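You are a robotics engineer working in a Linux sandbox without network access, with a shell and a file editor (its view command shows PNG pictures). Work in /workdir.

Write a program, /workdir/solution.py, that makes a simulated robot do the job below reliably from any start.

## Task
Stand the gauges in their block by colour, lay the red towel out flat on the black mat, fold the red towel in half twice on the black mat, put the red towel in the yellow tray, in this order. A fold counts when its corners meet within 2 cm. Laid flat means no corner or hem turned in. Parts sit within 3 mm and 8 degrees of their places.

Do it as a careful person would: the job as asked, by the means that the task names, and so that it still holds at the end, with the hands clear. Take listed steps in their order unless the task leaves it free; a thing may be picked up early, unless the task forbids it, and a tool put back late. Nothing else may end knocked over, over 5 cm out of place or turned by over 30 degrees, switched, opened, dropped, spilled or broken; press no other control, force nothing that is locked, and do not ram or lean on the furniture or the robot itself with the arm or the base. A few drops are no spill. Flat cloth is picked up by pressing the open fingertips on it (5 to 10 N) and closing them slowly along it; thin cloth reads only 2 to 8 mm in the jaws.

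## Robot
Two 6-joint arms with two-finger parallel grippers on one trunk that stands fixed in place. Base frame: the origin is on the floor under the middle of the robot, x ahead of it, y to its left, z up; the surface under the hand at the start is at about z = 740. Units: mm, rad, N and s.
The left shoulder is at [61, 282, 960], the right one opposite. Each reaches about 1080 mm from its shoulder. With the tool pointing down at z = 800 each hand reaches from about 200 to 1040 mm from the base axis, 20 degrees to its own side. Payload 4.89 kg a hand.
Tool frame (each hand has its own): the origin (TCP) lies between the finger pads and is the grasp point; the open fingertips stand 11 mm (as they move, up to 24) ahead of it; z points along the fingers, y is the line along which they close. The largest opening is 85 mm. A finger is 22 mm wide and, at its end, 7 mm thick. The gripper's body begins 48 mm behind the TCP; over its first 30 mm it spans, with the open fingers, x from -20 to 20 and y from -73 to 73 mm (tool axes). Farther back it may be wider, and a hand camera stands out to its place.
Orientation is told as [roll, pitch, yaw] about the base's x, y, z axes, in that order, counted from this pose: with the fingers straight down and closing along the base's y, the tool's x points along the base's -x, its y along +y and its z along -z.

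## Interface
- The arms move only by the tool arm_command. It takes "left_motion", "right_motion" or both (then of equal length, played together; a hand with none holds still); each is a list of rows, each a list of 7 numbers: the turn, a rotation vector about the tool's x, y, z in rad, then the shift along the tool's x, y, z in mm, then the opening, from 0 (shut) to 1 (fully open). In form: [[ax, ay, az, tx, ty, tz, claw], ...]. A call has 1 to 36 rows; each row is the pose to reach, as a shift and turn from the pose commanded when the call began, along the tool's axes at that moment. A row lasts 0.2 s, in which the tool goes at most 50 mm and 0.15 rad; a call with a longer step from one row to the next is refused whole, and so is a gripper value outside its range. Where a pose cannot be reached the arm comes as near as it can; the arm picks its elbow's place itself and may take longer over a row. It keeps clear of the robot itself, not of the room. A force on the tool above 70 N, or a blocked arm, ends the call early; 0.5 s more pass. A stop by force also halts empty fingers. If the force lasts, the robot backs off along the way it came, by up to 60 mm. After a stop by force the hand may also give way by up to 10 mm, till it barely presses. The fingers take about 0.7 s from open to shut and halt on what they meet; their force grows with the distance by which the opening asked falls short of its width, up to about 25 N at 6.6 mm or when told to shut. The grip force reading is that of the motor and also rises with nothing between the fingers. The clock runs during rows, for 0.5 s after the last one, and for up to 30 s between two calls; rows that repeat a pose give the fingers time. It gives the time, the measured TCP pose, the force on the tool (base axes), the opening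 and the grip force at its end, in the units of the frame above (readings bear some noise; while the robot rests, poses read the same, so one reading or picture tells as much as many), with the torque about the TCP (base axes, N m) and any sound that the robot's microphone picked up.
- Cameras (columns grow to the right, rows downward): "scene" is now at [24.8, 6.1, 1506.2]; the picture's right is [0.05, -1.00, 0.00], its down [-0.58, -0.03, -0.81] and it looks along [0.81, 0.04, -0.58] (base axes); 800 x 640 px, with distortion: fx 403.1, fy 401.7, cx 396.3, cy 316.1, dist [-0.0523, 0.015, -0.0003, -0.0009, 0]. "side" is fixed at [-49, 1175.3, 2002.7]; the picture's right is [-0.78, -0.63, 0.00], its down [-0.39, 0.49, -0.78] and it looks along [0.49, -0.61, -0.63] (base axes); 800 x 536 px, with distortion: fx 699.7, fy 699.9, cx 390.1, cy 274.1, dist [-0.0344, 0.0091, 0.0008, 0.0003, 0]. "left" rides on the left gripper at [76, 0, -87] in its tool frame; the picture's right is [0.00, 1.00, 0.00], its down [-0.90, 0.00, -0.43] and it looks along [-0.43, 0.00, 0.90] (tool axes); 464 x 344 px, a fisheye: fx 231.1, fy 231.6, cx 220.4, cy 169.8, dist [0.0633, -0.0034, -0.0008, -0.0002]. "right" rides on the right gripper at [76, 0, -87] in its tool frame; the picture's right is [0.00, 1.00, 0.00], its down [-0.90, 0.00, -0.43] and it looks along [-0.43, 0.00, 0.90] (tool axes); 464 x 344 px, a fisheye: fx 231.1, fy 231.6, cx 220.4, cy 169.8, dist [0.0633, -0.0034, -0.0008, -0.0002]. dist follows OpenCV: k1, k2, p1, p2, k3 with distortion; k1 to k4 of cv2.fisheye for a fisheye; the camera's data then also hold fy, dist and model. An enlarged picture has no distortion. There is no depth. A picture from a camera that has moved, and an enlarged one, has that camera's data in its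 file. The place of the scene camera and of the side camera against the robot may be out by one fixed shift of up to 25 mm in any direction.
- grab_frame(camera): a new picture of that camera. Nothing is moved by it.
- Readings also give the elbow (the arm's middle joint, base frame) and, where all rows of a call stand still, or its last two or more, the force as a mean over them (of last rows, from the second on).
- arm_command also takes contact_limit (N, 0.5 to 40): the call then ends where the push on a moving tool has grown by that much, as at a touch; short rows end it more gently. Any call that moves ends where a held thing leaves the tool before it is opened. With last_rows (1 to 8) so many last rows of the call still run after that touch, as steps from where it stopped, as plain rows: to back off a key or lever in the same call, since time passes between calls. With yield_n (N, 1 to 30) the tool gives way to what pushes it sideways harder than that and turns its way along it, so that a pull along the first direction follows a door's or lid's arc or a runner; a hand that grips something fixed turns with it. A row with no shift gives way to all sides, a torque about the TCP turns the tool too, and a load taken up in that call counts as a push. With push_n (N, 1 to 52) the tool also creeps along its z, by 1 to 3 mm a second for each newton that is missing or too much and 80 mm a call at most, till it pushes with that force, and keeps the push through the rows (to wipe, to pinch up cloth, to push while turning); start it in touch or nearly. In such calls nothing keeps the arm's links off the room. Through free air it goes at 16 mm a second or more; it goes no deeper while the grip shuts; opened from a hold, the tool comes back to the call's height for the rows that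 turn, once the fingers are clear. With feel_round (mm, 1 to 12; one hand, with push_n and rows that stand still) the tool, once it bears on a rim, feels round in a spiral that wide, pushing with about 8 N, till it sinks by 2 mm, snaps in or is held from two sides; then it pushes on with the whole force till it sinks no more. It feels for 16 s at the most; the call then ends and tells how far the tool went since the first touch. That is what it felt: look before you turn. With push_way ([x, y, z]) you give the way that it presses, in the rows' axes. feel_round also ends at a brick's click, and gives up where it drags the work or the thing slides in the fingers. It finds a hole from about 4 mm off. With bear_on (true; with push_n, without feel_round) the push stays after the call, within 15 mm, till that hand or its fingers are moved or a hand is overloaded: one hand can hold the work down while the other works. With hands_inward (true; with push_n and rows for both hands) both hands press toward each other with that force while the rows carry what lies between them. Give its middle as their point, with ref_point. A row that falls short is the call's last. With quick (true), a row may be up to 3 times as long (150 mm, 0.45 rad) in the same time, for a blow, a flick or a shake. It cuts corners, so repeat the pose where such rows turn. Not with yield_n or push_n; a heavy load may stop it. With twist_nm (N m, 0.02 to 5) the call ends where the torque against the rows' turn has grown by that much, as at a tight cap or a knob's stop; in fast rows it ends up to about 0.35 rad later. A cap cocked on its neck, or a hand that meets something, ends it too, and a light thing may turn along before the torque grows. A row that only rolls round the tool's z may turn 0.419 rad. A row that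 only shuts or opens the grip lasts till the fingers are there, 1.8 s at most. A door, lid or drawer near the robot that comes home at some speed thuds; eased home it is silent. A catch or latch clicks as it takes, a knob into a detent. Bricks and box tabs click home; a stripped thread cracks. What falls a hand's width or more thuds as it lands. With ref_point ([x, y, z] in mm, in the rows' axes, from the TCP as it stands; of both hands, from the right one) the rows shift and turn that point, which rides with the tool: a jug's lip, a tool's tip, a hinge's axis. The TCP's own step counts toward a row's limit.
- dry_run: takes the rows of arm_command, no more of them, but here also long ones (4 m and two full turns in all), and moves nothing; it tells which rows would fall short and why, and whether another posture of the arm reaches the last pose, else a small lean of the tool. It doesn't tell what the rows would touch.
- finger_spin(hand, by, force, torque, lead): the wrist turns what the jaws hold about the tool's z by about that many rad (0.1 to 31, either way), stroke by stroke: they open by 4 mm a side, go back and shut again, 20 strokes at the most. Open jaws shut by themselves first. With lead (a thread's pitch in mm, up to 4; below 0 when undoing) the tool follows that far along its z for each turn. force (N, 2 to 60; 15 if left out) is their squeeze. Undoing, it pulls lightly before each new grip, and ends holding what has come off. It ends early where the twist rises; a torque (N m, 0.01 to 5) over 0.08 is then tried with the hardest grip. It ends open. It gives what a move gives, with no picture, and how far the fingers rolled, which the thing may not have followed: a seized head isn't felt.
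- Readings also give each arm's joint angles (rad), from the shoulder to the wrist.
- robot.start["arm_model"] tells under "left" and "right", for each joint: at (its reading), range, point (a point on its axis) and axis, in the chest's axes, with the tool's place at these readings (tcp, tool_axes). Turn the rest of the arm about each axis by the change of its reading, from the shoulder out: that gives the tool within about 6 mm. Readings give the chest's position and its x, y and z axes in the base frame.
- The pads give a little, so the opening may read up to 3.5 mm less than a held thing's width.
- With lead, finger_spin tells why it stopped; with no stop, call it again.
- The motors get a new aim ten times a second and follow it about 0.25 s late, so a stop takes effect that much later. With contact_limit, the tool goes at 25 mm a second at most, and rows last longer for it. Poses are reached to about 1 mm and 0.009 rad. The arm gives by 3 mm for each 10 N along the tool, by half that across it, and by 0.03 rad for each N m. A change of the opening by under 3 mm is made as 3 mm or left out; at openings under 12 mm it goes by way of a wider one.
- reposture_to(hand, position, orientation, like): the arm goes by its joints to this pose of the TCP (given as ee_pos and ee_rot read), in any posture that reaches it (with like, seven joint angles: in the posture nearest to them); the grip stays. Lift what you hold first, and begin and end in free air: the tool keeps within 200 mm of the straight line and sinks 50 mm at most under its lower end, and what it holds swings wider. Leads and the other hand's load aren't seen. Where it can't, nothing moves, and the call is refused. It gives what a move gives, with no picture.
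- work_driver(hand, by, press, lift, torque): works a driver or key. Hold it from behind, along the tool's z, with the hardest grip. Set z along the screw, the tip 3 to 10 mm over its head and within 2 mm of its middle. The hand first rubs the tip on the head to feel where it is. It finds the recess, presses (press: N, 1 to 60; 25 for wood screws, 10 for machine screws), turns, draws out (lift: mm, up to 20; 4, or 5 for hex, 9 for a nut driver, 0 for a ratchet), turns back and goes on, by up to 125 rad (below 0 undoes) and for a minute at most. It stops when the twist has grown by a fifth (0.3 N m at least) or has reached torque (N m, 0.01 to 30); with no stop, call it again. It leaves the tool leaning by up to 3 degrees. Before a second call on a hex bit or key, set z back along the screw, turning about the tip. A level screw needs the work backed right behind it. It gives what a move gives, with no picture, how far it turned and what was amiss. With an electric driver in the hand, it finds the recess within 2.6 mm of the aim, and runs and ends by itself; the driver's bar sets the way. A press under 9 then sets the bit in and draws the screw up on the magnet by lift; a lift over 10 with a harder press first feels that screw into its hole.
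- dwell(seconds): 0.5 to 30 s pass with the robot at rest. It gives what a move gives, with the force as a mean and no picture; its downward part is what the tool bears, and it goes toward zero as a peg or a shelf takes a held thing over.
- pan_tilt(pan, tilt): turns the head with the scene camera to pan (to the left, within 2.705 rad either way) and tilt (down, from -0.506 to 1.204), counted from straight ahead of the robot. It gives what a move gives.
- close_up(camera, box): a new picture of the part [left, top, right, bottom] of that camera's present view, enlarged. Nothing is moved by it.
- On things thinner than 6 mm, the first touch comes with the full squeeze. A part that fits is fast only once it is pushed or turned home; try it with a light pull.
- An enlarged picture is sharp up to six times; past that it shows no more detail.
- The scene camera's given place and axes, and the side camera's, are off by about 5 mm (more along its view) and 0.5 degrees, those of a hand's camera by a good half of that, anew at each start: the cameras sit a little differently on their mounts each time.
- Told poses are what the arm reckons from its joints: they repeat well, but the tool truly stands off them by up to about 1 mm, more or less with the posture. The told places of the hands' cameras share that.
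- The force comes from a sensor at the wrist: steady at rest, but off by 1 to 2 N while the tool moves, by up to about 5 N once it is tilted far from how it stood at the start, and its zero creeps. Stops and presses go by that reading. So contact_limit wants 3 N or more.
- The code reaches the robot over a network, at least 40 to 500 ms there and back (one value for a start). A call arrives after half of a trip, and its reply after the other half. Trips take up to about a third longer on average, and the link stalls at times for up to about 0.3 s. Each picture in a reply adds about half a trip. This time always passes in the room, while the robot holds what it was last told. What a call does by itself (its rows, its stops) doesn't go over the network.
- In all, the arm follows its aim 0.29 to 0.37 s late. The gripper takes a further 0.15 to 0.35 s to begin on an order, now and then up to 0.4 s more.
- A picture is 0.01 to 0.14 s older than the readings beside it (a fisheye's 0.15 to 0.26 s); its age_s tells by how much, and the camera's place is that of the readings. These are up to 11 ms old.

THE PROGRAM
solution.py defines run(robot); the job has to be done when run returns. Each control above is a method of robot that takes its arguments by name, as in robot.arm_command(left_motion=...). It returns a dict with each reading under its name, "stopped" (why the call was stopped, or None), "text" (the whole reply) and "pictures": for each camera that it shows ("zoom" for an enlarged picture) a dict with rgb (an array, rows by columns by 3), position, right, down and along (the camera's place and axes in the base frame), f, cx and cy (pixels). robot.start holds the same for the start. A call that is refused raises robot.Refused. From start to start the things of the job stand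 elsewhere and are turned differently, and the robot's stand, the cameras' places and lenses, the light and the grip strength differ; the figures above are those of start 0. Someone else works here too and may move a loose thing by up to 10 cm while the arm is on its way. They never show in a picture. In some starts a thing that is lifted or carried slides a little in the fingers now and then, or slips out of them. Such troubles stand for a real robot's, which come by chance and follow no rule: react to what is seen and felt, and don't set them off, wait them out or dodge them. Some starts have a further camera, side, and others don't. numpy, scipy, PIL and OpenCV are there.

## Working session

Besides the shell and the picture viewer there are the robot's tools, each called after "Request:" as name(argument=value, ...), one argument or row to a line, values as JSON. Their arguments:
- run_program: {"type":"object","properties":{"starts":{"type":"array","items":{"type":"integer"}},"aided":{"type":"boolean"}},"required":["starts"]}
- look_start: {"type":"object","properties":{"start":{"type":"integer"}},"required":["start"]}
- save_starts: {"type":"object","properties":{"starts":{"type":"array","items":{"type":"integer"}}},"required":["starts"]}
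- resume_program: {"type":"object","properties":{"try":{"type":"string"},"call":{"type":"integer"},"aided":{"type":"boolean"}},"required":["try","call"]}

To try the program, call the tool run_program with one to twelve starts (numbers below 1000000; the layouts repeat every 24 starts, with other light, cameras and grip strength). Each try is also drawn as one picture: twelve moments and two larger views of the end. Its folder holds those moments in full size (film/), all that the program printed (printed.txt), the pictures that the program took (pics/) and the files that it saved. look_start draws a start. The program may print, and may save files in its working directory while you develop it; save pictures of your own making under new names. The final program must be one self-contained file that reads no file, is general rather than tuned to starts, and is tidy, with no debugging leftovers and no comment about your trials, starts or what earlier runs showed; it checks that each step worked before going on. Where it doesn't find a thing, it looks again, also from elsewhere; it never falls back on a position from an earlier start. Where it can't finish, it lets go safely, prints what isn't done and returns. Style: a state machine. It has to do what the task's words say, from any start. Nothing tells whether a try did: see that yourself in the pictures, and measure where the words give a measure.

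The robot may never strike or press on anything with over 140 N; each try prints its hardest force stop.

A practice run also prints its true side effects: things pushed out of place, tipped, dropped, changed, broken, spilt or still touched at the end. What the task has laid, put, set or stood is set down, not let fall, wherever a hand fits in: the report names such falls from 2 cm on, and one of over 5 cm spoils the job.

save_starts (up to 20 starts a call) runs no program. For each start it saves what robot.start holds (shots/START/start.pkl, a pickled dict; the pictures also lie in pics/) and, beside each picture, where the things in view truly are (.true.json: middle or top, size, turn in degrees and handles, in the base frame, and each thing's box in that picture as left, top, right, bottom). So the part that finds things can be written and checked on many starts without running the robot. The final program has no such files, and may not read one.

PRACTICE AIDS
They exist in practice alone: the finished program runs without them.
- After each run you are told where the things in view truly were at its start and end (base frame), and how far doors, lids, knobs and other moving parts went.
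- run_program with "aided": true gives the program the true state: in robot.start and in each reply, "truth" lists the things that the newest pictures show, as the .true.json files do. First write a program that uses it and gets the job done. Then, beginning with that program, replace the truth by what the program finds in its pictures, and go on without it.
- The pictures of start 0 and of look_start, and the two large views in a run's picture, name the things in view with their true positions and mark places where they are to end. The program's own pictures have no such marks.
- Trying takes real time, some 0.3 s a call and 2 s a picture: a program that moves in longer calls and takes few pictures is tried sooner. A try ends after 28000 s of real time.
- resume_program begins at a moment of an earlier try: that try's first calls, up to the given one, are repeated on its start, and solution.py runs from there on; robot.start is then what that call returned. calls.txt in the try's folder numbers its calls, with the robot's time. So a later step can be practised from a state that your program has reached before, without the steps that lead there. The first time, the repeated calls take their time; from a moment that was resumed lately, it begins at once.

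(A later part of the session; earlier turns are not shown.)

View /workdir/dev/v.png

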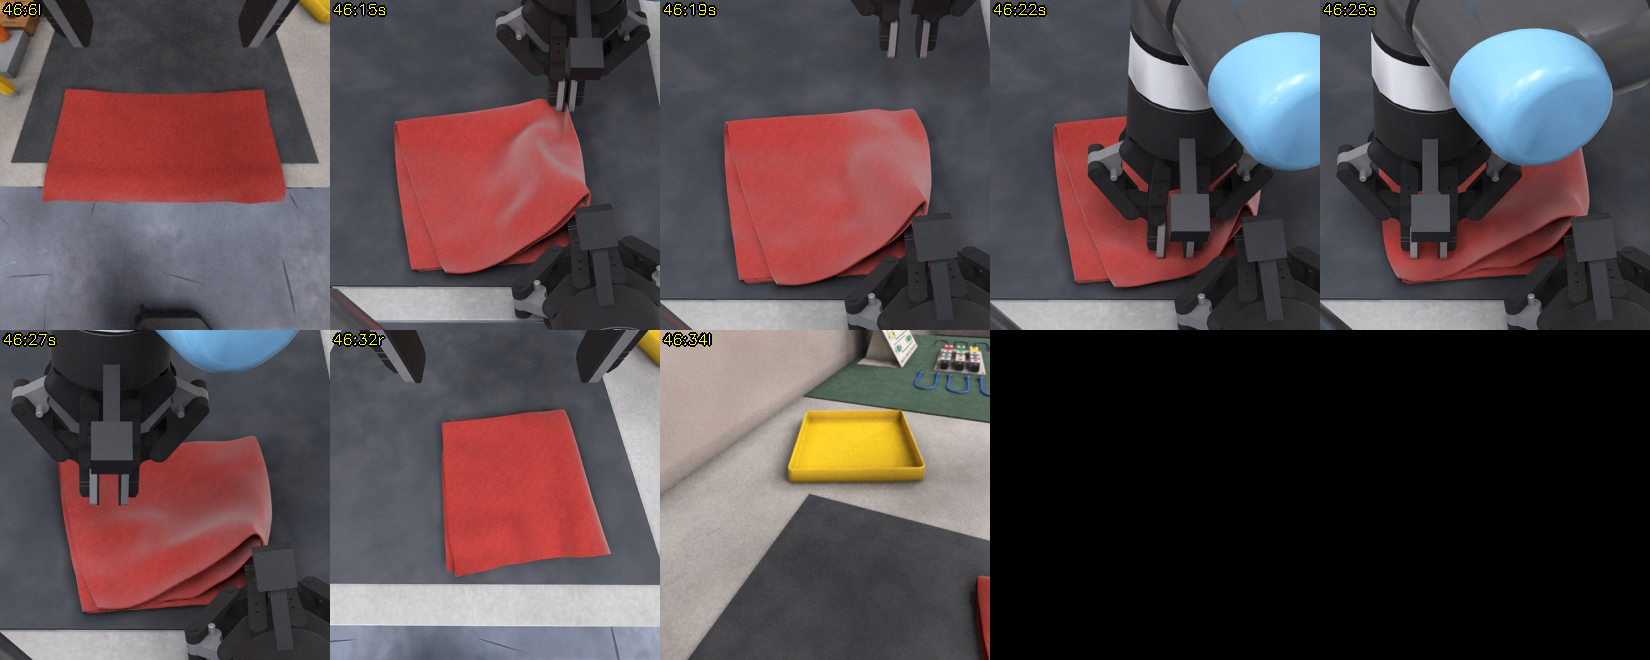

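```bash
cd /workdir && wc -l src/*.py && cat src/10_base.py
```

```text
   423 src/10_base.py
   286 src/20_gauge_vision.py
   398 src/30_gauge_work.py
   183 src/40_towel_vision.py
   189 src/50_towel_work.py
   427 src/55_towel_work.py
   181 src/60_job.py
    48 src/dev_hook.py
    16 src/y1.py
    25 src/z1.py
    10 src/z2.py
    18 src/z3.py
    46 src/z4.py
    35 src/zlib.py
  2285 total
import copy
import itertools

import numpy as np
import cv2
from scipy import ndimage, optimize
from scipy.spatial.transform import Rotation

TABLE = 740.0
HANDS = ("left", "right")
SIDE = {"left": 1.0, "right": -1.0}
UP = np.array([0.0, 0.0, 1.0])
TOOL_DOWN = np.diag([-1.0, 1.0, -1.0])
FULL_OPEN = 85.0
CAMERA = np.array([76.0, 0.0, -87.0])
CAMERA_AXES = np.array([[0.0, -0.902, -0.4317], [1.0, 0.0, 0.0], [0.0, -0.4317, 0.902]])
HOLD = (None, None, None)

# Hue, its spread, and the saturations between which a pixel begins to count.
HUES = {"red": (1, 8, 0.2, 0.55), "orange": (23, 4.5, 0.35, 0.68), "yellow": (48, 6, 0.25, 0.6),
        "green": (135, 20, 0.15, 0.45), "blue": (222, 14, 0.25, 0.52), "wood": (32.5, 5, 0.25, 0.42),
        "stand": (215, 35, 0.03, 0.08), "towel": (1, 12, 0.08, 0.42)}


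class Failed(Exception):
    """A step that could not be brought to its end."""


class Retry(Exception):
    """Something was not as expected: look again and choose anew."""


# ---------------------------------------------------------------- geometry

def vec(*parts):
    return np.hstack(parts).astype(float)


def unit(v):
    v = np.asarray(v, float)
    return v / (np.linalg.norm(v, axis=-1, keepdims=True) + 1e-12)


def norm(v):
    return np.linalg.norm(v, axis=-1)


def wrap(angle, period=2 * np.pi):
    return (angle + period / 2) % period - period / 2


def heading(v):
    return float(np.arctan2(v[1], v[0]))


def way(angle):
    return np.array([np.cos(angle), np.sin(angle), 0.0])


def turn(axis, angle):
    return Rotation.from_rotvec(np.asarray(axis, float) * angle).as_matrix()


def turn_between(a, b):
    return Rotation.from_matrix(a.T @ b).as_rotvec()


def tool(yaw=0.0, lean=0.0):
    """Tool axes: turned by yaw, the fingers leaning by lean towards the heading yaw."""
    return turn(UP, yaw) @ turn([0, 1, 0], -lean) @ TOOL_DOWN


def split(axes):
    """Tool axes as a yaw and a swing (a rotation vector) away from straight down."""
    pivot = np.cross(-UP, axes[:, 2])
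    swing = unit(pivot) * np.arctan2(norm(pivot), -axes[2, 2])
    return heading(-(turn(swing, -1) @ axes)[:, 0]), swing


def tip_ahead(width):
    """How far the fingertips stand ahead of the TCP at this opening."""
    sine = -0.096 + width / 114.3
    return 11.0 + 57.15 * (np.sqrt(1 - sine ** 2) - 0.766)


def arm_posture(hand, place, axes):
    """How far the arm's joints wind the tool round, the reach to spare (mm), and the wrist joints' places."""
    base = vec(60, 420 * SIDE[hand], 960)
    wrist = place - 242 * axes[:, 2]
    out = (wrist - base)[:2]
    bearing = heading(out) + np.arcsin(np.clip(134 * SIDE[hand] / norm(out), -1, 1))
    across = way(bearing + np.pi / 2)
    link = unit(np.cross(axes[:, 2], across))
    joint = wrist - 100 * link
    stretch = np.hypot((joint - base) @ way(bearing), joint[2] - base[2])
    roll = np.arctan2(link @ axes[:, 1], -link @ axes[:, 0])
    spare = min(816 - stretch, stretch - 200, (3.03 - abs(roll)) * 300, (0.92 - abs(axes[:, 2] @ across)) * 500)
    return bearing - roll, spare, np.array([wrist, joint, joint + across * SIDE[hand] * 127])


def spare_reach(hand, place, axes):
    return arm_posture(hand, place, axes)[1]


def within_reach(hand, place, axes):
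    """The place, drawn towards the shoulder as far as the arm's length demands."""
    inwards = unit(vec((60, 420 * SIDE[hand]) - place[:2], 0))
    for _ in range(40):
        if spare_reach(hand, place, axes) > 3 or spare_reach(hand, place + inwards, axes) <= spare_reach(hand, place, axes):
            break
        place = place + inwards * 4
    return place


def hand_points(width):
    """Points on the skin of the gripper and its camera, in the tool frame."""
    tip, inner, points = tip_ahead(width), width / 2, []
    for back in (0, 5, 10, 15, 20, 26, 32, 38, 46, 54, 62):
        outer = np.interp(back, (0, 18, 38, 66), (inner + 7.5, inner + 9, inner + 16, 70))
        half = np.interp(back, (20, 38, 54), (11, 14, 20))
        for y in np.linspace(inner, outer, 2 + int((outer - inner) / 14)):
            points += [(x, y * s, tip - back) for x in np.linspace(-half, half, 5) for s in (1, -1)]
    points += [(x, y, z) for x in (-20, 0, 20) for y in np.linspace(-73, 73, 13) for z in (-48, -63, -78)]
    points += [way(a) * 43 + UP * z for a in np.arange(16) * np.pi / 8 for z in range(-80, -200, -20)]
    points += [CAMERA + (x, y, z) for x in (-36, -18, 0, 20) for y in (-20, 0, 20) for z in (-24, -8, 10)]
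    return np.array(points, float)


# ---------------------------------------------------------------- cameras

class Picture:
    """A picture with its camera model."""

    def __init__(self, data):
        self.rgb = np.ascontiguousarray(data["rgb"])
        self.place = np.array(data["position"], float)
        axes = np.array([data["right"], data["down"], data["along"]], float).T
        u, _, vt = np.linalg.svd(axes)
        self.axes = u @ vt
        self.focal = np.array([data["f"], data.get("fy", data["f"])], float)
        self.centre = np.array([data["cx"], data["cy"]], float)
        self.model = data.get("model") if data.get("dist") is not None else None
        self.dist = np.array(data["dist"], float) if self.model else None
        self.size = np.array(self.rgb.shape[1::-1])
        self.told = (self.place, self.axes)
        self.white = np.full(3, 140.0)
        self.fingers = np.zeros(self.rgb.shape[:2], np.float32)
        self.maps = {}

    def mount(self, offset):
        """Correct the told pose by a shift and a turn in the camera's own axes."""
        place, axes = self.told
        self.place = place + axes @ offset[:3]
        self.axes = axes @ Rotation.from_rotvec(offset[3:]).as_matrix()
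        return self

    def mark_fingers(self, place, axes, width):
        """Note which pixels of a hand camera's picture show that hand's own fingers."""
        points = hand_points(width)
        for side in (1, -1):
            finger = points[(points[:, 1] * side > 0) & (points[:, 2] > -47)] * [1.1, 1.02, 1] + UP
            for part in (finger[finger[:, 2] > -12], finger[finger[:, 2] < 0]):
                part = part @ axes.T + place
                part = part[unit(part - self.place) @ self.axes[:, 2] > 0.1]
                if len(part):
                    cv2.fillConvexPoly(self.fingers, cv2.convexHull(self.pixel(part).astype(np.int32)), 1.0)

    def pixel(self, points):
        x, y, z = np.moveaxis((np.asarray(points, float) - self.place) @ self.axes, -1, 0)
        if self.model == "fisheye":
            r = np.hypot(x, y) + 1e-9
            t = np.arctan2(r, z)
            scale = t * np.polyval(vec(self.dist[::-1], 1), t * t) / r
            u, v = x * scale, y * scale
        else:
            z = np.maximum(z, 1e-3)
            u, v = x / z, y / z
            if self.model:
                k1, k2, p1, p2, k3 = self.dist
                r2 = u * u + v * v
                s = 1 + r2 * (k1 + r2 * (k2 + r2 * k3))
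                u, v = (u * s + 2 * p1 * u * v + p2 * (r2 + 2 * u * u),
                        v * s + p1 * (r2 + 2 * v * v) + 2 * p2 * u * v)
        return np.stack([u, v], -1) * self.focal + self.centre

    def ray(self, pixels):
        pixels = np.asarray(pixels, float)
        flat = (pixels.reshape(-1, 2) - self.centre) / self.focal
        if self.model == "fisheye":
            bent = norm(flat) + 1e-9
            t = bent.copy()
            for _ in range(12):
                t = bent / np.polyval(vec(self.dist[::-1], 1), t * t)
            rays = np.c_[flat * (np.sin(t) / bent)[:, None], np.cos(t)]
        else:
            if self.model:
                flat = cv2.undistortPoints(flat[:, None], np.eye(3), self.dist)[:, 0]
            rays = unit(np.c_[flat, np.ones(len(flat))])
        return (rays @ self.axes.T).reshape(pixels.shape[:-1] + (3,))

    def on_level(self, pixels, z):
        rays = self.ray(pixels)
        return self.place + rays * ((z - self.place[2]) / np.minimum(rays[..., 2:], -1e-3))

    def shows(self, points, margin=0):
        at = self.pixel(points)
        return np.all((at >= margin) & (at <= self.size - 1 - margin), axis=-1)

    def read(self, image, points, outside=0.0):
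        """The values of an image of this picture's size at points of the room."""
        at = self.pixel(points).astype(np.float32)
        flat = at.reshape(-1, 2)
        padded = np.pad(flat, ((0, -len(flat) % 256), (0, 0))).reshape(-1, 256, 2)
        values = cv2.remap(image, padded, None, cv2.INTER_LINEAR,
                           borderMode=cv2.BORDER_CONSTANT, borderValue=[outside] * 4)
        return values.reshape((-1,) + image.shape[2:])[:len(flat)].reshape(at.shape[:-1] + image.shape[2:])

    def likeness(self, name):
        """For each pixel, from 0 to 1, how well it fits a named colour."""
        if "hsv" not in self.maps:
            balanced = cv2.GaussianBlur((self.rgb / self.white).astype(np.float32), (0, 0), 0.8)
            self.maps["hsv"] = cv2.split(cv2.cvtColor(balanced, cv2.COLOR_RGB2HSV))
        if name not in self.maps:
            hue, saturation, value = self.maps["hsv"]
            if name == "black":
                fit = ramp(np.log(value + 0.02), np.log(0.8), np.log(0.28)) * ramp(saturation, 0.5, 0.3)
                fit = fit * (1 - self.fingers)
            elif name == "mat":
                fit = ramp(value, 0.75, 0.6) * ramp(saturation, 0.4, 0.25)
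            else:
                middle, spread, pale, full = HUES[name]
                fit = (ramp(abs(wrap(hue - middle, 360)), 1.7 * spread, spread)
                       * ramp(saturation, pale, full) * ramp(value, 0.1, 0.2))
                if name == "stand":
                    fit = fit * ramp(value, 0.65, 0.8) * ramp(saturation, 0.35, 0.25)
            self.maps[name] = fit.astype(np.float32)
        return self.maps[name]


def ramp(x, zero, one):
    return np.clip((x - zero) / (one - zero), 0, 1)


def level_grid(low, high, step, z):
    """Points on a level; rows run along x and columns along y."""
    x, y = np.meshgrid(np.arange(low[0], high[0], step), np.arange(low[1], high[1], step), indexing="ij")
    return np.stack([x, y, np.full_like(x, z, dtype=float)], -1)


def find_edges(view, image, points, normals, reach):
    """How far along each normal the image falls off most steeply, and by how much."""
    steps = np.linspace(-reach, reach, 33)
    profiles = view.read(image, points[:, None] + normals[:, None] * steps[:, None], np.nan)
    fall = np.nan_to_num(-ndimage.gaussian_filter1d(profiles, 1.3, axis=1, order=1, mode="nearest"))
    best = np.clip((fall * (1 - 0.6 * (steps / reach) ** 2)).argmax(1), 1, 31)
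    before, peak, after = (fall[np.arange(len(best)), best + k] for k in (-1, 0, 1))
    between = np.clip(0.5 * (after - before) / np.maximum(2 * peak - before - after, 1e-6), -1, 1)
    strength = np.clip(peak * max(3.3, 16.0 / reach), 0, 1)
    return steps[best] + between * reach / 16, strength


def solve_robustly(slopes, misses, weights, scale, damping):
    """Least squares in which misses far beyond scale count for little."""
    change, trust = np.zeros(slopes.shape[1]), weights
    for _ in range(5):
        change = np.linalg.solve(slopes.T @ (slopes * trust[:, None]) + np.diag(damping),
                                 slopes.T @ (trust * misses))
        trust = weights / (1 + ((misses - slopes @ change) / scale) ** 2) ** 2
    return change, trust


# ---------------------------------------------------------------- the robot

class Rig:
    """The robot, moved by poses in the base frame."""

    def __init__(self, robot):
        self.robot = robot
        self.now = dict(robot.start)
        self.views = {name: Picture(data) for name, data in robot.start["pictures"].items()}
        self.seat = {name: np.zeros(6) for name in self.views}
        self.white = {name: np.full(3, 140.0) for name in self.views}
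        self.aim = {h: self.measured(h) for h in HANDS}
        self.opening = {h: min(FULL_OPEN, self.width(h)) for h in HANDS}

    def call(self, control, **arguments):
        reply = getattr(self.robot, control)(**arguments)
        self.now.update({k: v for k, v in reply.items() if k != "pictures"})
        return reply

    def measured(self, hand):
        axes = Rotation.from_euler("xyz", self.now[hand + "_ee_rot"]).as_matrix() @ TOOL_DOWN
        return np.array(self.now[hand + "_ee_pos"], float), axes

    def width(self, hand):
        return float(self.now[hand + "_grip_width"])

    def force(self, hand):
        return np.array(self.now[hand + "_wrist_force"], float)

    def joints(self, hand):
        return np.array(self.now[hand + "_joint angles"], float)

    def rows(self, paths, step, settle=0):
        """Cut paths of (place, axes, opening) into poses a row apart, in step for both hands."""
        last = {h: (*self.aim[h], self.opening[h]) for h in paths}
        poses = {h: [] for h in paths}
        for i in range(max(len(path) for path in paths.values())):
            goal, turns, count = {}, {}, 1
            for h, path in paths.items():
                given = path[min(i, len(path) - 1)]
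                place, axes, opening = (old if new is None else new for old, new in zip(last[h], given))
                goal[h] = (place if given[0] is None else within_reach(h, place, axes), axes, opening)
                turns[h] = []
                for place, axes, _ in (last[h], goal[h]):
                    yaw, swing = split(axes)
                    winding = arm_posture(h, place, axes)[0]
                    turns[h].append(vec(winding + wrap(yaw - winding), swing))
                change = turns[h][1] - turns[h][0]
                count = max(count, norm(goal[h][0] - last[h][0]) / step,
                            (abs(change[0]) + norm(change[1:])) / 0.145)
            count = int(np.ceil(count - 1e-6))
            for h in paths:
                (p0, _, w0), (p1, _, w1), (t0, t1) = last[h], goal[h], turns[h]
                for share in np.arange(1, count + 1) / count:
                    t = t0 + (t1 - t0) * share
                    poses[h].append((p0 + (p1 - p0) * share, turn(t[1:], 1) @ tool(t[0]),
                                     w0 + (w1 - w0) * share))
            last = goal
        return {h: p + p[-1:] * settle for h, p in poses.items()}

    def play(self, poses, **options):
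        """Send poses as rows; stop at the first call that ends early."""
        total = len(next(iter(poses.values())))
        for first in range(0, total, 36):
            motions = {}
            for h, track in poses.items():
                place, axes = self.aim[h]
                motions[h + "_motion"] = [
                    vec(turn_between(axes, a), axes.T @ (p - place),
                        np.clip(w / FULL_OPEN, 0, 1)).tolist()
                    for p, a, w in track[first:first + 36]]
            reply = self.call("arm_command", **motions, **options)
            for h, track in poses.items():
                place, axes, self.opening[h] = track[first:first + 36][-1]
                got, got_axes = self.measured(h)
                strayed = norm(got - place) > 2.5 or norm(turn_between(axes, got_axes)) > 0.02
                self.aim[h] = (got, got_axes) if strayed or reply["stopped"] else (place, axes)
            if reply["stopped"]:
                break
        return reply

    def move(self, paths, step=48.0, settle=0, **options):
        return self.play(self.rows(paths, step, settle), **options)

    def go(self, hand, place=None, axes=None, opening=None, **options):
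        return self.move({hand: [(place, axes, opening)]}, **options)

    def trim(self, hand, place, axes):
        """Come to a pose as exactly as the readings tell."""
        self.go(hand, place, axes, step=15, settle=2)
        if norm(self.measured(hand)[0] - place) > 0.4:
            self.aim[hand] = self.measured(hand)
            self.go(hand, place, axes, step=15, settle=2)

    def travel(self, hand, place, axes, opening=None, height=890.0, settle=1):
        """Go to a pose by way of a safe height."""
        here = self.aim[hand][0]
        path = []
        if here[2] < height - 1:
            path += [(vec(here[:2], height), None, None)] * 2
        path.append((vec(place[:2], max(place[2], height)), axes, opening))
        if place[2] < height - 1:
            path += [HOLD, HOLD, (place, axes, opening)]
        return self.move({hand: path}, settle=settle)

    def squeeze(self, hand, opening, rows=5):
        return self.move({hand: [(None, None, opening)]}, settle=rows)

    def develop(self, camera, data):
        view = Picture(data).mount(self.seat[camera])
        view.white = self.white[camera]
        if camera in HANDS:
            view.mark_fingers(*self.measured(camera), self.width(camera))
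        return view

    def look(self, camera):
        self.views[camera] = self.develop(camera, self.call("grab_frame", camera=camera)["pictures"][camera])
        return self.views[camera]

    def zoom(self, camera, points, margin=4):
        """An enlarged picture of these points of the room."""
        lens = self.views[camera]
        if camera in HANDS:
            place, axes = self.measured(camera)
            lens.told = (place + axes @ CAMERA, axes @ CAMERA_AXES)
            lens.mount(self.seat[camera])
        at = lens.pixel(points)
        low = np.clip(at.min(0) - margin, 0, lens.size - 41)
        high = np.clip(at.max(0) + margin, low + 40, lens.size - 1)
        box = [int(b) for b in vec(low, high)]
        return self.develop(camera, self.call("close_up", camera=camera, box=box)["pictures"]["zoom"])

    def balance(self, camera, view, low, high):
        """Take the bare table top in this picture as grey."""
        grid = level_grid(low, high, 6, TABLE).reshape(-1, 3)
        colours = view.read(view.rgb, grid[view.shows(grid)]).astype(float)
        colours = colours[colours.min(1) > 0.72 * colours.max(1)]
        if len(colours) > 50:
            bright = colours.sum(1)
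            self.white[camera] = np.median(colours[bright > 0.75 * np.percentile(bright, 85)], axis=0)
        view.white, view.maps = self.white[camera], {}


def viewpoint(target, distance, yaw=0.0, slant=0.0):
    """The tool pose from which its camera sees the target, clear of the fingers, at this slant."""
    axes = tool(yaw, slant - 0.2)
    sight = turn(UP, yaw) @ vec(np.sin(slant), 0, -np.cos(slant))
    return target - sight * distance - axes @ CAMERA, axes


def box_around(centre, half):
    return np.array([centre + np.array([x, y, z]) * half for x in (-1, 1) for y in (-1, 1) for z in (-1, 1)])
```

```bash
cd /workdir && cat src/55_towel_work.py
```

```text
# ---------------------------------------------------------------- working with the towel

TRAIL = 105.0
RIGHT_REACH = 1072.0
HALF_BELOW_GRIP = 143.0
CLAMP_ASIDE = 6.0
CREASE_INSET = 10.0
# The way of the fingertips that lays down a towel hanging double, as (onwards, height above the mat):
# the hems slide from their first touch on, so that none turns under.
FOLD_COURSE = ((0, 175), (0, 175), (0, 151), (40, 138), (78, 119), (116, 88), (152, 50), (178, 26), (200, 18))
# The same, counted from the table's edge, so that the hems come to hang over it.
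EDGE_COURSE = ((-12, 180), (-12, 180), (-12, 180), (-12, 122), (4, 118), (30, 100), (62, 70), (97, 34), (122, 18))
# The same for four layers, which have to be drawn farther before the lowest one lies taut.
LONG_COURSE = ((0, 175), (0, 175), (0, 164), (60, 153), (110, 139), (180, 115), (235, 92), (282, 60), (322, 30),
               (360, 18))


class TowelWork(ClothHands):
    """Spreads the towel on the mat, folds it twice and lays it in the tray."""

    def __init__(self, rig):
        super().__init__(rig)
        self.mat = self.tray = self.span = None
        self.crest = None
        self.misses = self.pulls = 0
        self.touched = np.zeros(4, int)

    # -- looking

    def look_around(self):
        self.park(*HANDS)
        return self.rig.look("scene")

    def find_mat(self):
        """Find the mat from the head, measure it with the left hand, and correct the head's place by it."""
        rough = find_mat(self.look_around(), (680, -350), (1020, 400))
        if rough is None:
            raise Retry("the black mat is not in sight")
        self.mat = find_mat(self.overhead("left", rough, 250), rough[:2] - 60, rough[:2] + 60)
        if self.mat is None:
            raise Retry("the black mat is not in clear view")
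        self.rig.seat["scene"][:3] += self.rig.views["scene"].axes.T @ (self.mat - rough)
        self.edge = find_table_edge(self.overhead("left", self.mat - AHEAD * (MAT_HALF + 40), 140), self.mat)
        log('mat', rough, self.mat, truth(None, 'black mat'), 'edge', self.edge)

    def find_tray(self):
        """Find the tray from the head; the hands have to be parked."""
        self.obstacles["tray"] = self.tray = Tray(self.rig.look("scene"), (650, -850), (1400, self.mat[1]))

    def find_towel(self):
        """The towel's outline, wherever it lies on the table."""
        rough = Outline(self.look_around(), "towel", (520, -850), (1300, 750), TABLE + 8)
        low, high = rough.points.min(0), rough.points.max(0)
        hand = "left" if rough.middle[1] > self.mat[1] - 220 else "right"
        return self.watch(hand, (low + high) / 2, max(150.0, (high - low)[0] / 2 + 35, (high - low)[1] / 2))

    def watch_mat(self, centre, half=205):
        self.park("right")
        return self.watch("left", centre, half)

    # -- opening the towel

    def caught(self, success):
        self.misses = 0 if success else self.misses + 1
        if not success:
            raise Retry("the fingers did not catch the towel")

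    def trail(self, corners):
        """Hang the towel from a corner and draw it over the table; returns its outline, and its tail."""
        grips = [corner for corner in corners if self.corner_grip("right", corner, self.misses)]
        if not grips:
            raise Retry("the towel is out of reach")
        self.park("left")
        corner = grips[self.misses // 2 % len(grips)]
        self.caught(self.pinch({"right": self.corner_grip("right", corner, self.misses)}, 10.0))
        y = min(self.mat[1], 30.0)
        self.move_tips({"right": [vec(self.tips("right")[:2], 950)]}, 40)
        self.yaw["right"] = np.pi / 2 + self.twist["right"]
        self.move_tips({"right": [vec(720, self.tips("right")[1], 1190), vec(730, y + 110, 1190)]}, 40, 3)
        self.move_tips({"right": [vec(740, y + 20, 1055), vec(750, y - 130, 895), vec(760, y - 310, 770)]}, 25, 2)
        outline = self.watch("left", vec(770, y - 50), 195)
        tail = int(norm(outline.points - self.tips("right")).argmax())
        log('tail', norm(outline.at(tail) - self.tips('right')))
        return outline, tail

    def take_corner(self, outline):
        """Get one of the towel's own corners into the right hand: only then does it trail at full length."""
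        corners = sorted(outline.corners(), key=lambda c: c.flaw)
        for last in (False, False, True):
            outline, tail = self.trail(corners)
            if last or norm(outline.at(tail) - self.tips("right")) > (1.18 if CORNER_ASIDE[0] < 20 else 1.14) * TOWEL_SIDE:
                return outline, tail
            self.release("right")
            corners = sorted(outline.corners(), key=lambda c: norm(c.place - outline.at(tail)) + 8 * c.flaw)

    def next_corner(self, outline, trailing=None):
        """The corner that is most likely next to the held one, and how doubtful that is."""
        held = self.tips("right")

        def doubt(corner):
            reach = held - corner.place
            astray = 0 if trailing is None else 10 * max(0.0, 0.6 + unit(reach) @ trailing)
            return (corner.flaw + abs(norm(reach[:2]) - TOWEL_SIDE + 25) / 25
                    + norm(corner.sides - unit(reach)).min() / 0.4 + astray)
        corner = min(outline.corners(), key=doubt)
        log('next corner', corner.place, corner.flaw, doubt(corner), norm(held - corner.place))
        return corner, doubt(corner)

    def swing_out(self, outline, tail):
        """Lift a hem near the tail too, and lay the towel so that a corner next to the held one trails."""
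        held, options = self.tips("right"), []
        for sense in (1, -1):
            index = tail + sense * np.arange(45, 160, 5)
            outward = outline.normals[index % len(outline.points)]
            facing = np.sum(outward * unit(outline.at(index) - held), axis=1)
            good = int(np.cumprod(facing > 0.45).sum())
            k = max(good - 8, 0)
            options.append((min(good, 15) - sense * 2, outline.at(index[k]), -outward[k]))
        _, point, inward = max(options, key=lambda option: option[0])
        log('hem options', [(o[0], o[1].round()) for o in options])
        yaw = -0.5 + wrap(heading(inward) + 0.5, np.pi)
        self.caught(self.pinch({"left": (point + inward * 18, yaw, 50.0)}))
        span, y = norm(self.tips("left") - self.tips("right")) - 8, self.mat[1] - 10
        self.move_tips({hand: [vec(self.tips(hand)[:2], 880)] for hand in HANDS})
        self.sweep(span, y, [(650, 1060), (650, 1060), (650, 1020), (760, 920), (890, 810), (940, 772)])
        self.release("left")
        return self.watch("left", vec(790, y + 10), 195)

    def sweep(self, span, y, course, step=25.0):
        """Carry the held edge, span wide, along a course of (x, z)."""
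        self.move_tips({hand: [vec(x, y + SIDE[hand] * span / 2, z) for x, z in course] for hand in HANDS},
                       step, 2)

    def open_up(self, outline):
        """From any heap to two neighbouring corners in the hands."""
        outline, tail = self.take_corner(outline)
        (corner, doubt), trailing = self.next_corner(outline), None
        if doubt > 2.0 or not self.corner_grip("left", corner, 0):
            outline, trailing = self.swing_out(outline, tail), -AHEAD
        for size in range(len(CORNER_GRIPS)):
            grip = self.corner_grip("left", self.next_corner(outline, trailing)[0], size)
            if grip and self.pinch({"left": grip}):
                return
            self.release("left")
            outline = self.watch("left", outline.middle, 195)
        raise Retry("the fingers did not catch a second corner")

    def best_hem(self, outline):
        """Two clean corners within reach with a straight hem between them, and the side on which the towel lies."""
        corners, hems = outline.corners(), []
        for a, b in itertools.permutations(corners, 2):
            length, along = norm(b.place - a.place), unit(b.place - a.place)
            run = (b.index - a.index) % len(outline.points)
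            if not 0.8 * TOWEL_SIDE < length < 1.07 * TOWEL_SIDE or run > 1.2 * length:
                continue
            inward = np.cross(UP, along)
            flaw = ((a.flaw + b.flaw) / 2 + abs(length - TOWEL_SIDE + 8) / 30
                    + outline.line(a.index + 10, a.index + run - 10)[2] / 10
                    + (norm(a.sides[0] - along) + norm(b.sides[1] + along)) / 0.7)
            ends = [copy.copy(a), copy.copy(b)]
            ends[0].inward, ends[1].inward = unit(inward + along), unit(inward - along)
            for body, pair in ((1, ends), (-1, ends[::-1])):
                crossed = along[1] * body + 1
                if outline.area < 0.6 * TOWEL_SIDE ** 2 and (body < 0 or crossed > 0.3):
                    continue
                if flaw < 4.1 and crossed < 1.25 and all(self.corner_grip(h, c, 0, body) for h, c in zip(HANDS, pair)):
                    hems.append((flaw + crossed / 3, pair, body))
        log('hems', [(round(p[0], 1), p[2], p[1][0].place[:2].round().tolist(), p[1][1].place[:2].round().tolist()) for p in hems])
        return min(hems, key=lambda hem: hem[0])[1:] if hems else None

    def take_hem(self, pair, body):
        self.park("left")
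        grips = {hand: self.corner_grip(hand, corner, self.misses, body) for hand, corner in zip(HANDS, pair)}
        self.caught(all(grips.values()) and self.pinch(grips))

    def stretch(self, body, untwist):
        """Hang the towel from the held hem and draw that taut; returns the share of the towel that shows."""
        rig, top = self.rig, vec(780, self.mat[1], 1100)
        for hand in HANDS:
            self.yaw[hand] = heading(AHEAD * body - LEFT * SIDE[hand]) + self.twist[hand]
        self.yaw["right"] += untwist
        self.sweep(215, top[1], [top[::2]], 35)
        rig.move({hand: [(rig.aim[hand][0] + LEFT * SIDE[hand] * 52, None, None)] for hand in HANDS},
                 step=3, contact_limit=3)
        area = hanging_area(rig.zoom("scene", box_around(top - UP * 170, vec(0, 220, 200))), top)
        log('stretched', self.tips("left")[1] - self.tips("right")[1] - 5, untwist, area, rig.force('left'), rig.force('right'), tnote())
        return area

    def lay_out(self, body):
        """Stretch the held hem, turning a twist out of it, and draw the towel onto the mat; returns the outline."""
        x, y = self.mat[:2]
        self.move_tips({hand: [vec(self.tips(hand)[:2], 880)] for hand in HANDS})
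        areas = {}
        for untwist in (0.0, -np.pi / 2, np.pi / 2):
            areas[untwist] = self.stretch(body, untwist)
            if not 0.42 < max(areas.values()) < 0.8:
                break
        if max(areas.values()) > areas[untwist] + 0.02:
            self.stretch(body, max(areas, key=areas.get))
        span = self.tips("left")[1] - self.tips("right")[1] - 5
        first = x + (160 if body > 0 else -215)
        self.sweep(span, y, [(first - body * along, z) for along, z in (
            (0, 1090), (0, 1090), (0, 1045), (45, 1024), (130, 950), (250, 828), (310, 774), (360, 760))])
        self.release(*HANDS)
        self.pulls, self.touched = 0, np.zeros(4, int)
        return self.watch_mat(vec(first - body * 215, y))

    # -- smoothing

    def is_flat(self, quad):
        log('quad', quad.corners[:, :2].round().tolist(), 'len', quad.lengths.round(), 'gap', norm(quad.gaps).round(), 'bulge', quad.bulge,
            'rough', (1000 * np.array([quad.outline.roughness(c) for c in quad.corners])).round(1))
        return (quad.outline.whole and quad.outline.area > 0.975 * TOWEL_SIDE ** 2
                and quad.lengths.min() > TOWEL_SIDE - 9 and quad.bulge < 9 and norm(quad.gaps).max() < 7.5)

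    def is_placed(self, quad):
        return (abs(quad.yaw) < 0.3 and abs(quad.corners - self.mat)[:, :2].max() < MAT_HALF - 4
                and quad.centre[0] < self.mat[0] + 25)

    def can_smooth(self, quad):
        """Whether drawing the towel to and fro along the mat may be enough to flatten it."""
        missing = abs(quad.missing() @ turn(UP, quad.yaw))
        return (quad.outline.area > 0.84 * TOWEL_SIDE ** 2 and abs(quad.yaw) < 0.25
                and self.pulls < (6 if self.is_flat(quad) else 4) and abs(quad.centre - self.mat)[1] < 70
                and missing[:, 0].max() < 60 and missing[:, 1].max() < np.interp(self.pulls, (0, 1, 3), (40, 25, 16)))

    def smooth(self, quad):
        """Press on two corners and draw the towel over the mat, which turns out what lies under it."""
        onwards = quad.centre[0] < self.mat[0] - 15
        goal = self.mat + AHEAD * (-8 if self.is_flat(quad) else 14 if onwards else -40)
        length = np.clip(abs(goal - quad.centre)[0], 30, 100)
        shift = vec(length if onwards else -length, np.clip((goal - quad.centre)[1], -length / 4, length / 4), 0)
        swing = turn(UP, -np.clip(quad.yaw, -length / 900, length / 900))
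        ends = quad.corners[[0, 3] if onwards else [1, 2]] - quad.gaps[[0, 3] if onwards else [1, 2]]
        spread = unit(ends[0] - ends[1]) * np.clip((TOWEL_SIDE - norm(ends[0] - ends[1])) / 2, 1, 10)
        starts = ends + unit(quad.centre - ends) * 27
        stops = quad.centre + shift + (starts - quad.centre) @ swing.T + [spread, -spread]
        log('smooth', shift, spread, quad.missing()[:, :2].round().tolist())
        self.pulls += 1
        self.rub(dict(zip(HANDS, zip(starts, stops))))
        return self.watch_mat(quad.centre + shift)

    def is_open(self, quad):
        """Whether nothing but the tips of the corners can be amiss."""
        return quad.outline.area > 0.965 * TOWEL_SIDE ** 2 and quad.lengths.min() > TOWEL_SIDE - 10

    def blunt_corners(self, quad):
        """The corners of an open towel whose tips may stand up or be turned in, and have not been seen to."""
        gaps = norm(quad.gaps)
        return [k for k in range(4) if self.is_open(quad) and 30 > gaps[k] > (3.8, 7.5, 99.0)[self.touched[k]]
                and quad.corners[k, 0] > self.edge + 15]

    def turn_out(self, quad):
        """Brush blunt corners outwards and press them flat."""
        strokes = {}
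        for k in self.blunt_corners(quad):
            corner, inward = quad.corners[k], unit(quad.centre - quad.corners[k])
            if HANDS[k // 2] not in strokes:
                strokes[HANDS[k // 2]] = (corner + inward * 70, corner + inward * 13)
                self.touched[k] += 1
        log('turn out', True, list(strokes), norm(quad.gaps).round())
        self.park(*(hand for hand in HANDS if hand not in strokes))
        self.rub(strokes, brush=True)
        return self.watch_mat(quad.centre)

    # -- folding

    def fold_once(self, quad):
        """Lift the middles of the side hems, so that the halves hang together, and lay them on the mat.

        Returns whether the halves are equally long; the fingers keep their hold.
        """
        sides = dict(zip(HANDS, (quad.side(1), quad.side(3))))
        across = unit(sides["left"][0] - sides["right"][0])
        self.caught(self.pinch({hand: (middle - across * SIDE[hand] * 22, heading(-across * SIDE[hand]), 56.0)
                                for hand, (middle, _) in sides.items()}, 3.0))
        self.span = norm(self.tips("left") - self.tips("right")) - 1
        self.move_tips({hand: [vec(self.tips(hand)[:2], 925)] for hand in HANDS}, 25)
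        self.yaw = {hand: -SIDE[hand] * np.pi / 2 for hand in HANDS}
        x, y = self.mat[0] - 215, self.mat[1] + np.clip(30 - self.mat[1], -40, 40)
        self.sweep(self.span, y, [(x, 925)] + [(x + along, MAT_TOP + up) for along, up in FOLD_COURSE])
        middle = vec(x + 110, y, MAT_TOP)
        view = self.rig.zoom("scene", box_around(middle, vec(120, 190, 0)))
        points = Outline(view, "towel", middle[:2] - (130, 220), middle[:2] + (130, 220)).points
        lengths = [self.tips(hand)[0] - points[abs(points[:, 1] - self.tips(hand)[1]) < 14, 0].min(initial=x + 400)
                   for hand in HANDS]
        log('halves', terr(1), np.array(lengths), tnote())
        return all(abs(length - HALF_BELOW_GRIP) < 11 for length in lengths)

    def bring_to_edge(self):
        """Lay the folded towel down anew with its hems over the table's edge, where both can be taken at once."""
        x, y = (self.tips("left") + self.tips("right"))[:2] / 2
        self.sweep(self.span, y, [(x - 25, MAT_TOP + 100), (x - 75, MAT_TOP + 178)]
                   + [(self.edge + along, MAT_TOP + up) for along, up in EDGE_COURSE])
        self.release(*HANDS)
        return self.watch_mat(vec(self.edge + 70, y), 160)

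    def is_at_edge(self, quad):
        """Whether the towel lies folded once, with its hems hanging over the table's edge."""
        log('once', terr(1), quad.corners[:, :2].round().tolist(), 'len', quad.lengths.round(), 'gap', norm(quad.gaps).round(), 'bulge', quad.bulge, tnote())
        return (abs(quad.corners[[0, 3], 0] - self.edge - 146).max() < 12 and quad.bulge < 14
                and quad.corners[[1, 2], 0].max() < self.edge and abs(quad.lengths[[0, 2]] - TOWEL_SIDE).max() < 14)

    def clamp_hems(self, y):
        """Close the left hand's fingers, from above and below, on the hems that hang over the table's edge."""
        rig, axes, opening = self.rig, level_tool(0.0), 70.0
        x = self.edge - 60
        rig.move({"left": [(vec(x, y + 60, 900), axes, opening), (vec(x, y, 800), None, None),
                           (vec(x, y, MAT_TOP), None, None)]}, step=40, settle=2)
        goal = vec(self.edge - 4 - tip_ahead(0), y, MAT_TOP)
        rig.go("left", goal, axes, step=8, settle=2)
        if norm(rig.measured("left")[0] - goal) > 3:
            raise Retry("a hand did not get to the towel")
        rig.move({"left": [(None, None, opening * share) for share in vec(np.linspace(1, 0, 7)[1:], 0, 0, 0)]})
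        log('clamped', rig.measured('left')[0], rig.width('left'), rig.force('left'), tnote())
        return rig.width("left") > 1.7

    def fold_again(self, quad):
        """Lift the middles of the crease and of both hems, and lay the halves on the mat towards the right."""
        rig = self.rig
        hem, crease = quad.corners[[1, 2]].mean(0), quad.corners[[0, 3]].mean(0)
        crease[0] = quad.side(0)[0][0]
        self.caught(self.clamp_hems(hem[1] - CLAMP_ASIDE))
        self.caught(self.pinch({"right": (crease - AHEAD * CREASE_INSET, 0.0, 52.0)}, 5.0))
        near, far = (place * [1, 1, 0] + UP * MAT_TOP for place in (rig.aim["left"][0], self.tips("right")))
        first = min(self.mat[1] + 200, 265.0)
        scale = min(1.0, (first - self.mat[1] + 195) / LONG_COURSE[-1][0])
        course = [(0, 0, 60), (40, 0, 180), (40, 0, 180)] + [(76, first - near[1] - along * scale, up)
                                                             for along, up in LONG_COURSE]
        rolls = [0.0] * 3 + [1.42 * np.interp(up, (26, 50, 119, 151), (1, 0.8, 0.2, 0)) for _, up in LONG_COURSE]
        self.carry(rig.rows({"right": [(*fingertips_at("right", far + shift, 0.0), None) for shift in course],
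                             "left": [(near + shift + UP * 4, level_tool(roll), None)
                                      for shift, roll in zip(course, rolls)]}, 25, 2))
        log('laid', terr(2), rig.width('left'), rig.measured('left')[0] - near - course[-1], self.tips('right') - far - course[-1], tnote())
        rig.squeeze("left", 16.0)
        rig.go("left", rig.aim["left"][0] - AHEAD * 60, step=10, settle=1)
        self.crest = vec(self.tips("right")[:2], MAT_TOP + 9)
        rig.go("right", *fingertips_at("right", self.crest, 0.0), step=4, settle=2)
        self.release("right", opening=16.0)
        self.park("left")
        return self.watch("right", self.crest + (-70, 75, 0), 130)

    def is_folded_twice(self, quad):
        log('twice', terr(2), quad.corners[:, :2].round().tolist(), 'len', quad.lengths.round(), 'gap', norm(quad.gaps).round(), 'bulge', quad.bulge, round(quad.outline.area / TOWEL_SIDE ** 2, 3), tnote())
        return (0.235 < quad.outline.area / TOWEL_SIDE ** 2 < 0.28 and quad.bulge < 18
                and abs(quad.lengths - TOWEL_SIDE / 2 - 4).max() < 16)

    # -- the tray

    def watch_tray(self):
        """Measure the tray with the left hand's camera, which stays clear of the right arm's way."""
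        near = self.tray.centre
        sight = near - vec(860, self.mat[1] + 140, 1080)
        place, axes = viewpoint(near, norm(sight), heading(sight), np.arctan2(norm(sight[:2]), -sight[2]))
        if norm(self.rig.aim["left"][0] - place) > 30:
            self.rig.travel("left", place, axes, FULL_OPEN, settle=2)
        view = self.rig.zoom("left", box_around(near, vec(230, 230, 0)))
        self.obstacles["tray"] = self.tray = Tray(view, near[:2] - 290, near[:2] + 290)

    def take_crest(self, quad):
        """Close the right hand on the crest that the last fold has left at the packet's closed corner."""
        rig, opening = self.rig, 36.0
        spot, yaw = quad.corners[3] + turn(UP, quad.yaw) @ (-14, 9, 0), quad.yaw
        log('crest', (self.crest - quad.corners[3]) @ turn(UP, quad.yaw), quad.yaw)
        if norm((spot - self.crest)[:2]) < 20:
            spot, yaw = self.crest, 0.0
        spot = vec(spot[:2], MAT_TOP + 8)
        if self.misses:
            return self.pinch({"right": (spot - UP * 7, yaw, opening)}, 8.0)
        self.hover({"right": (*fingertips_at("right", spot, yaw, 0.0, True), opening)}, 0.0)
        rig.move({"right": [(None, None, opening * share) for share in vec(np.linspace(1, 0, 7)[1:], 0, 0, 0)]})
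        rig.go("right", rig.aim["right"][0] + UP * 13, step=6, settle=2)
        self.yaw["right"] = yaw
        log('regrip', rig.width('right'), terr(2), tnote())
        return self.holds("right")

    def course_to_tray(self):
        """Fingertip spots and yaws that draw the packet along its diagonal until it lies in the tray."""
        tray, out = self.tray, way(self.yaw["right"] - np.pi / 4)
        first, last = self.tips("right") - out * TRAIL, tray.centre - tray.inward * 8
        diagonal = heading(tray.inward) - np.pi / 4
        final = way(diagonal + np.clip(wrap(heading(last - first) - diagonal), -0.08, 0.03))
        nearer = -way(heading(tray.inward) - np.clip(2 * (heading(tray.inward) - bearing_of("right", last)), 0, 0.7))
        while norm((last + final * TRAIL)[:2] - (60, -420)) > RIGHT_REACH:
            last = last + nearer
        bow, t = norm((last - first)[:2]) * 0.3, np.linspace(0, 1, 201)[:, None]
        curve = ((1 - t) ** 3 * first + 3 * (1 - t) ** 2 * t * (first + out * bow)
                 + 3 * (1 - t) * t ** 2 * (last - final * bow * 1.5) + t ** 3 * last) * [1, 1, 0]
        course = []
        for middle, ahead in zip(curve[10::10], unit(np.gradient(curve, axis=0))[10::10]):
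            spot, yaw = middle + ahead * TRAIL, heading(ahead) + np.pi / 4
            spot -= way(bearing_of("right", spot)) * max(0.0, norm(spot[:2] - (60, -420)) - RIGHT_REACH)
            spot[2] = MAT_TOP + min(np.interp(tray.spread(spot) - TRAY_HALF, (20, 75), (56, 20)),
                                    np.interp(norm(middle - curve[-1]), (0, 50, 140, 220), (20, 28, 44, 56)))
            for _ in range(15):
                place, axes = fingertips_at("right", spot, yaw)
                if tray.distance(hand_points(0.0) @ axes.T + place).min() > 9:
                    break
                spot = spot + UP * 2
            course.append((spot, yaw))
        return course

    def draw(self, course):
        self.carry(self.rig.rows({"right": [(*fingertips_at("right", *point), None) for point in course]}, 15, 2))
        self.crest, self.yaw["right"] = course[-1]

    def stow(self, quad):
        """Take the packet by its closed corner and draw it over the rim into the tray."""
        self.watch_tray()
        self.caught(self.take_crest(quad))
        before, course = self.tray, self.course_to_tray()
        outside = max(1, sum(before.spread(spot) > TRAY_HALF for spot, _ in course))
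        self.draw(course[:outside])
        log('at rim', terr(2), tnote())
        self.watch_tray()
        self.draw(self.course_to_tray() if norm(self.tray.centre - before.centre) > 15 else course[outside:])
        log('in tray', terr(2), self.crest, norm(split(self.rig.measured('right')[1])[1]), self.rig.force('right'), tnote())
        self.release("right", opening=30.0)
        self.park("left")
        return self.watch("right", self.tray.centre, 165)

    def is_stowed(self, outline):
        quad = Quad(outline)
        log('stowed', terr(2), self.tray.spread(outline.points).max(), 'len', quad.lengths.round(), 'gap', norm(quad.gaps).round(), 'bulge', quad.bulge, round(outline.area / TOWEL_SIDE ** 2, 3))
        return self.tray.spread(outline.points).max() < TRAY_HALF + 12
```

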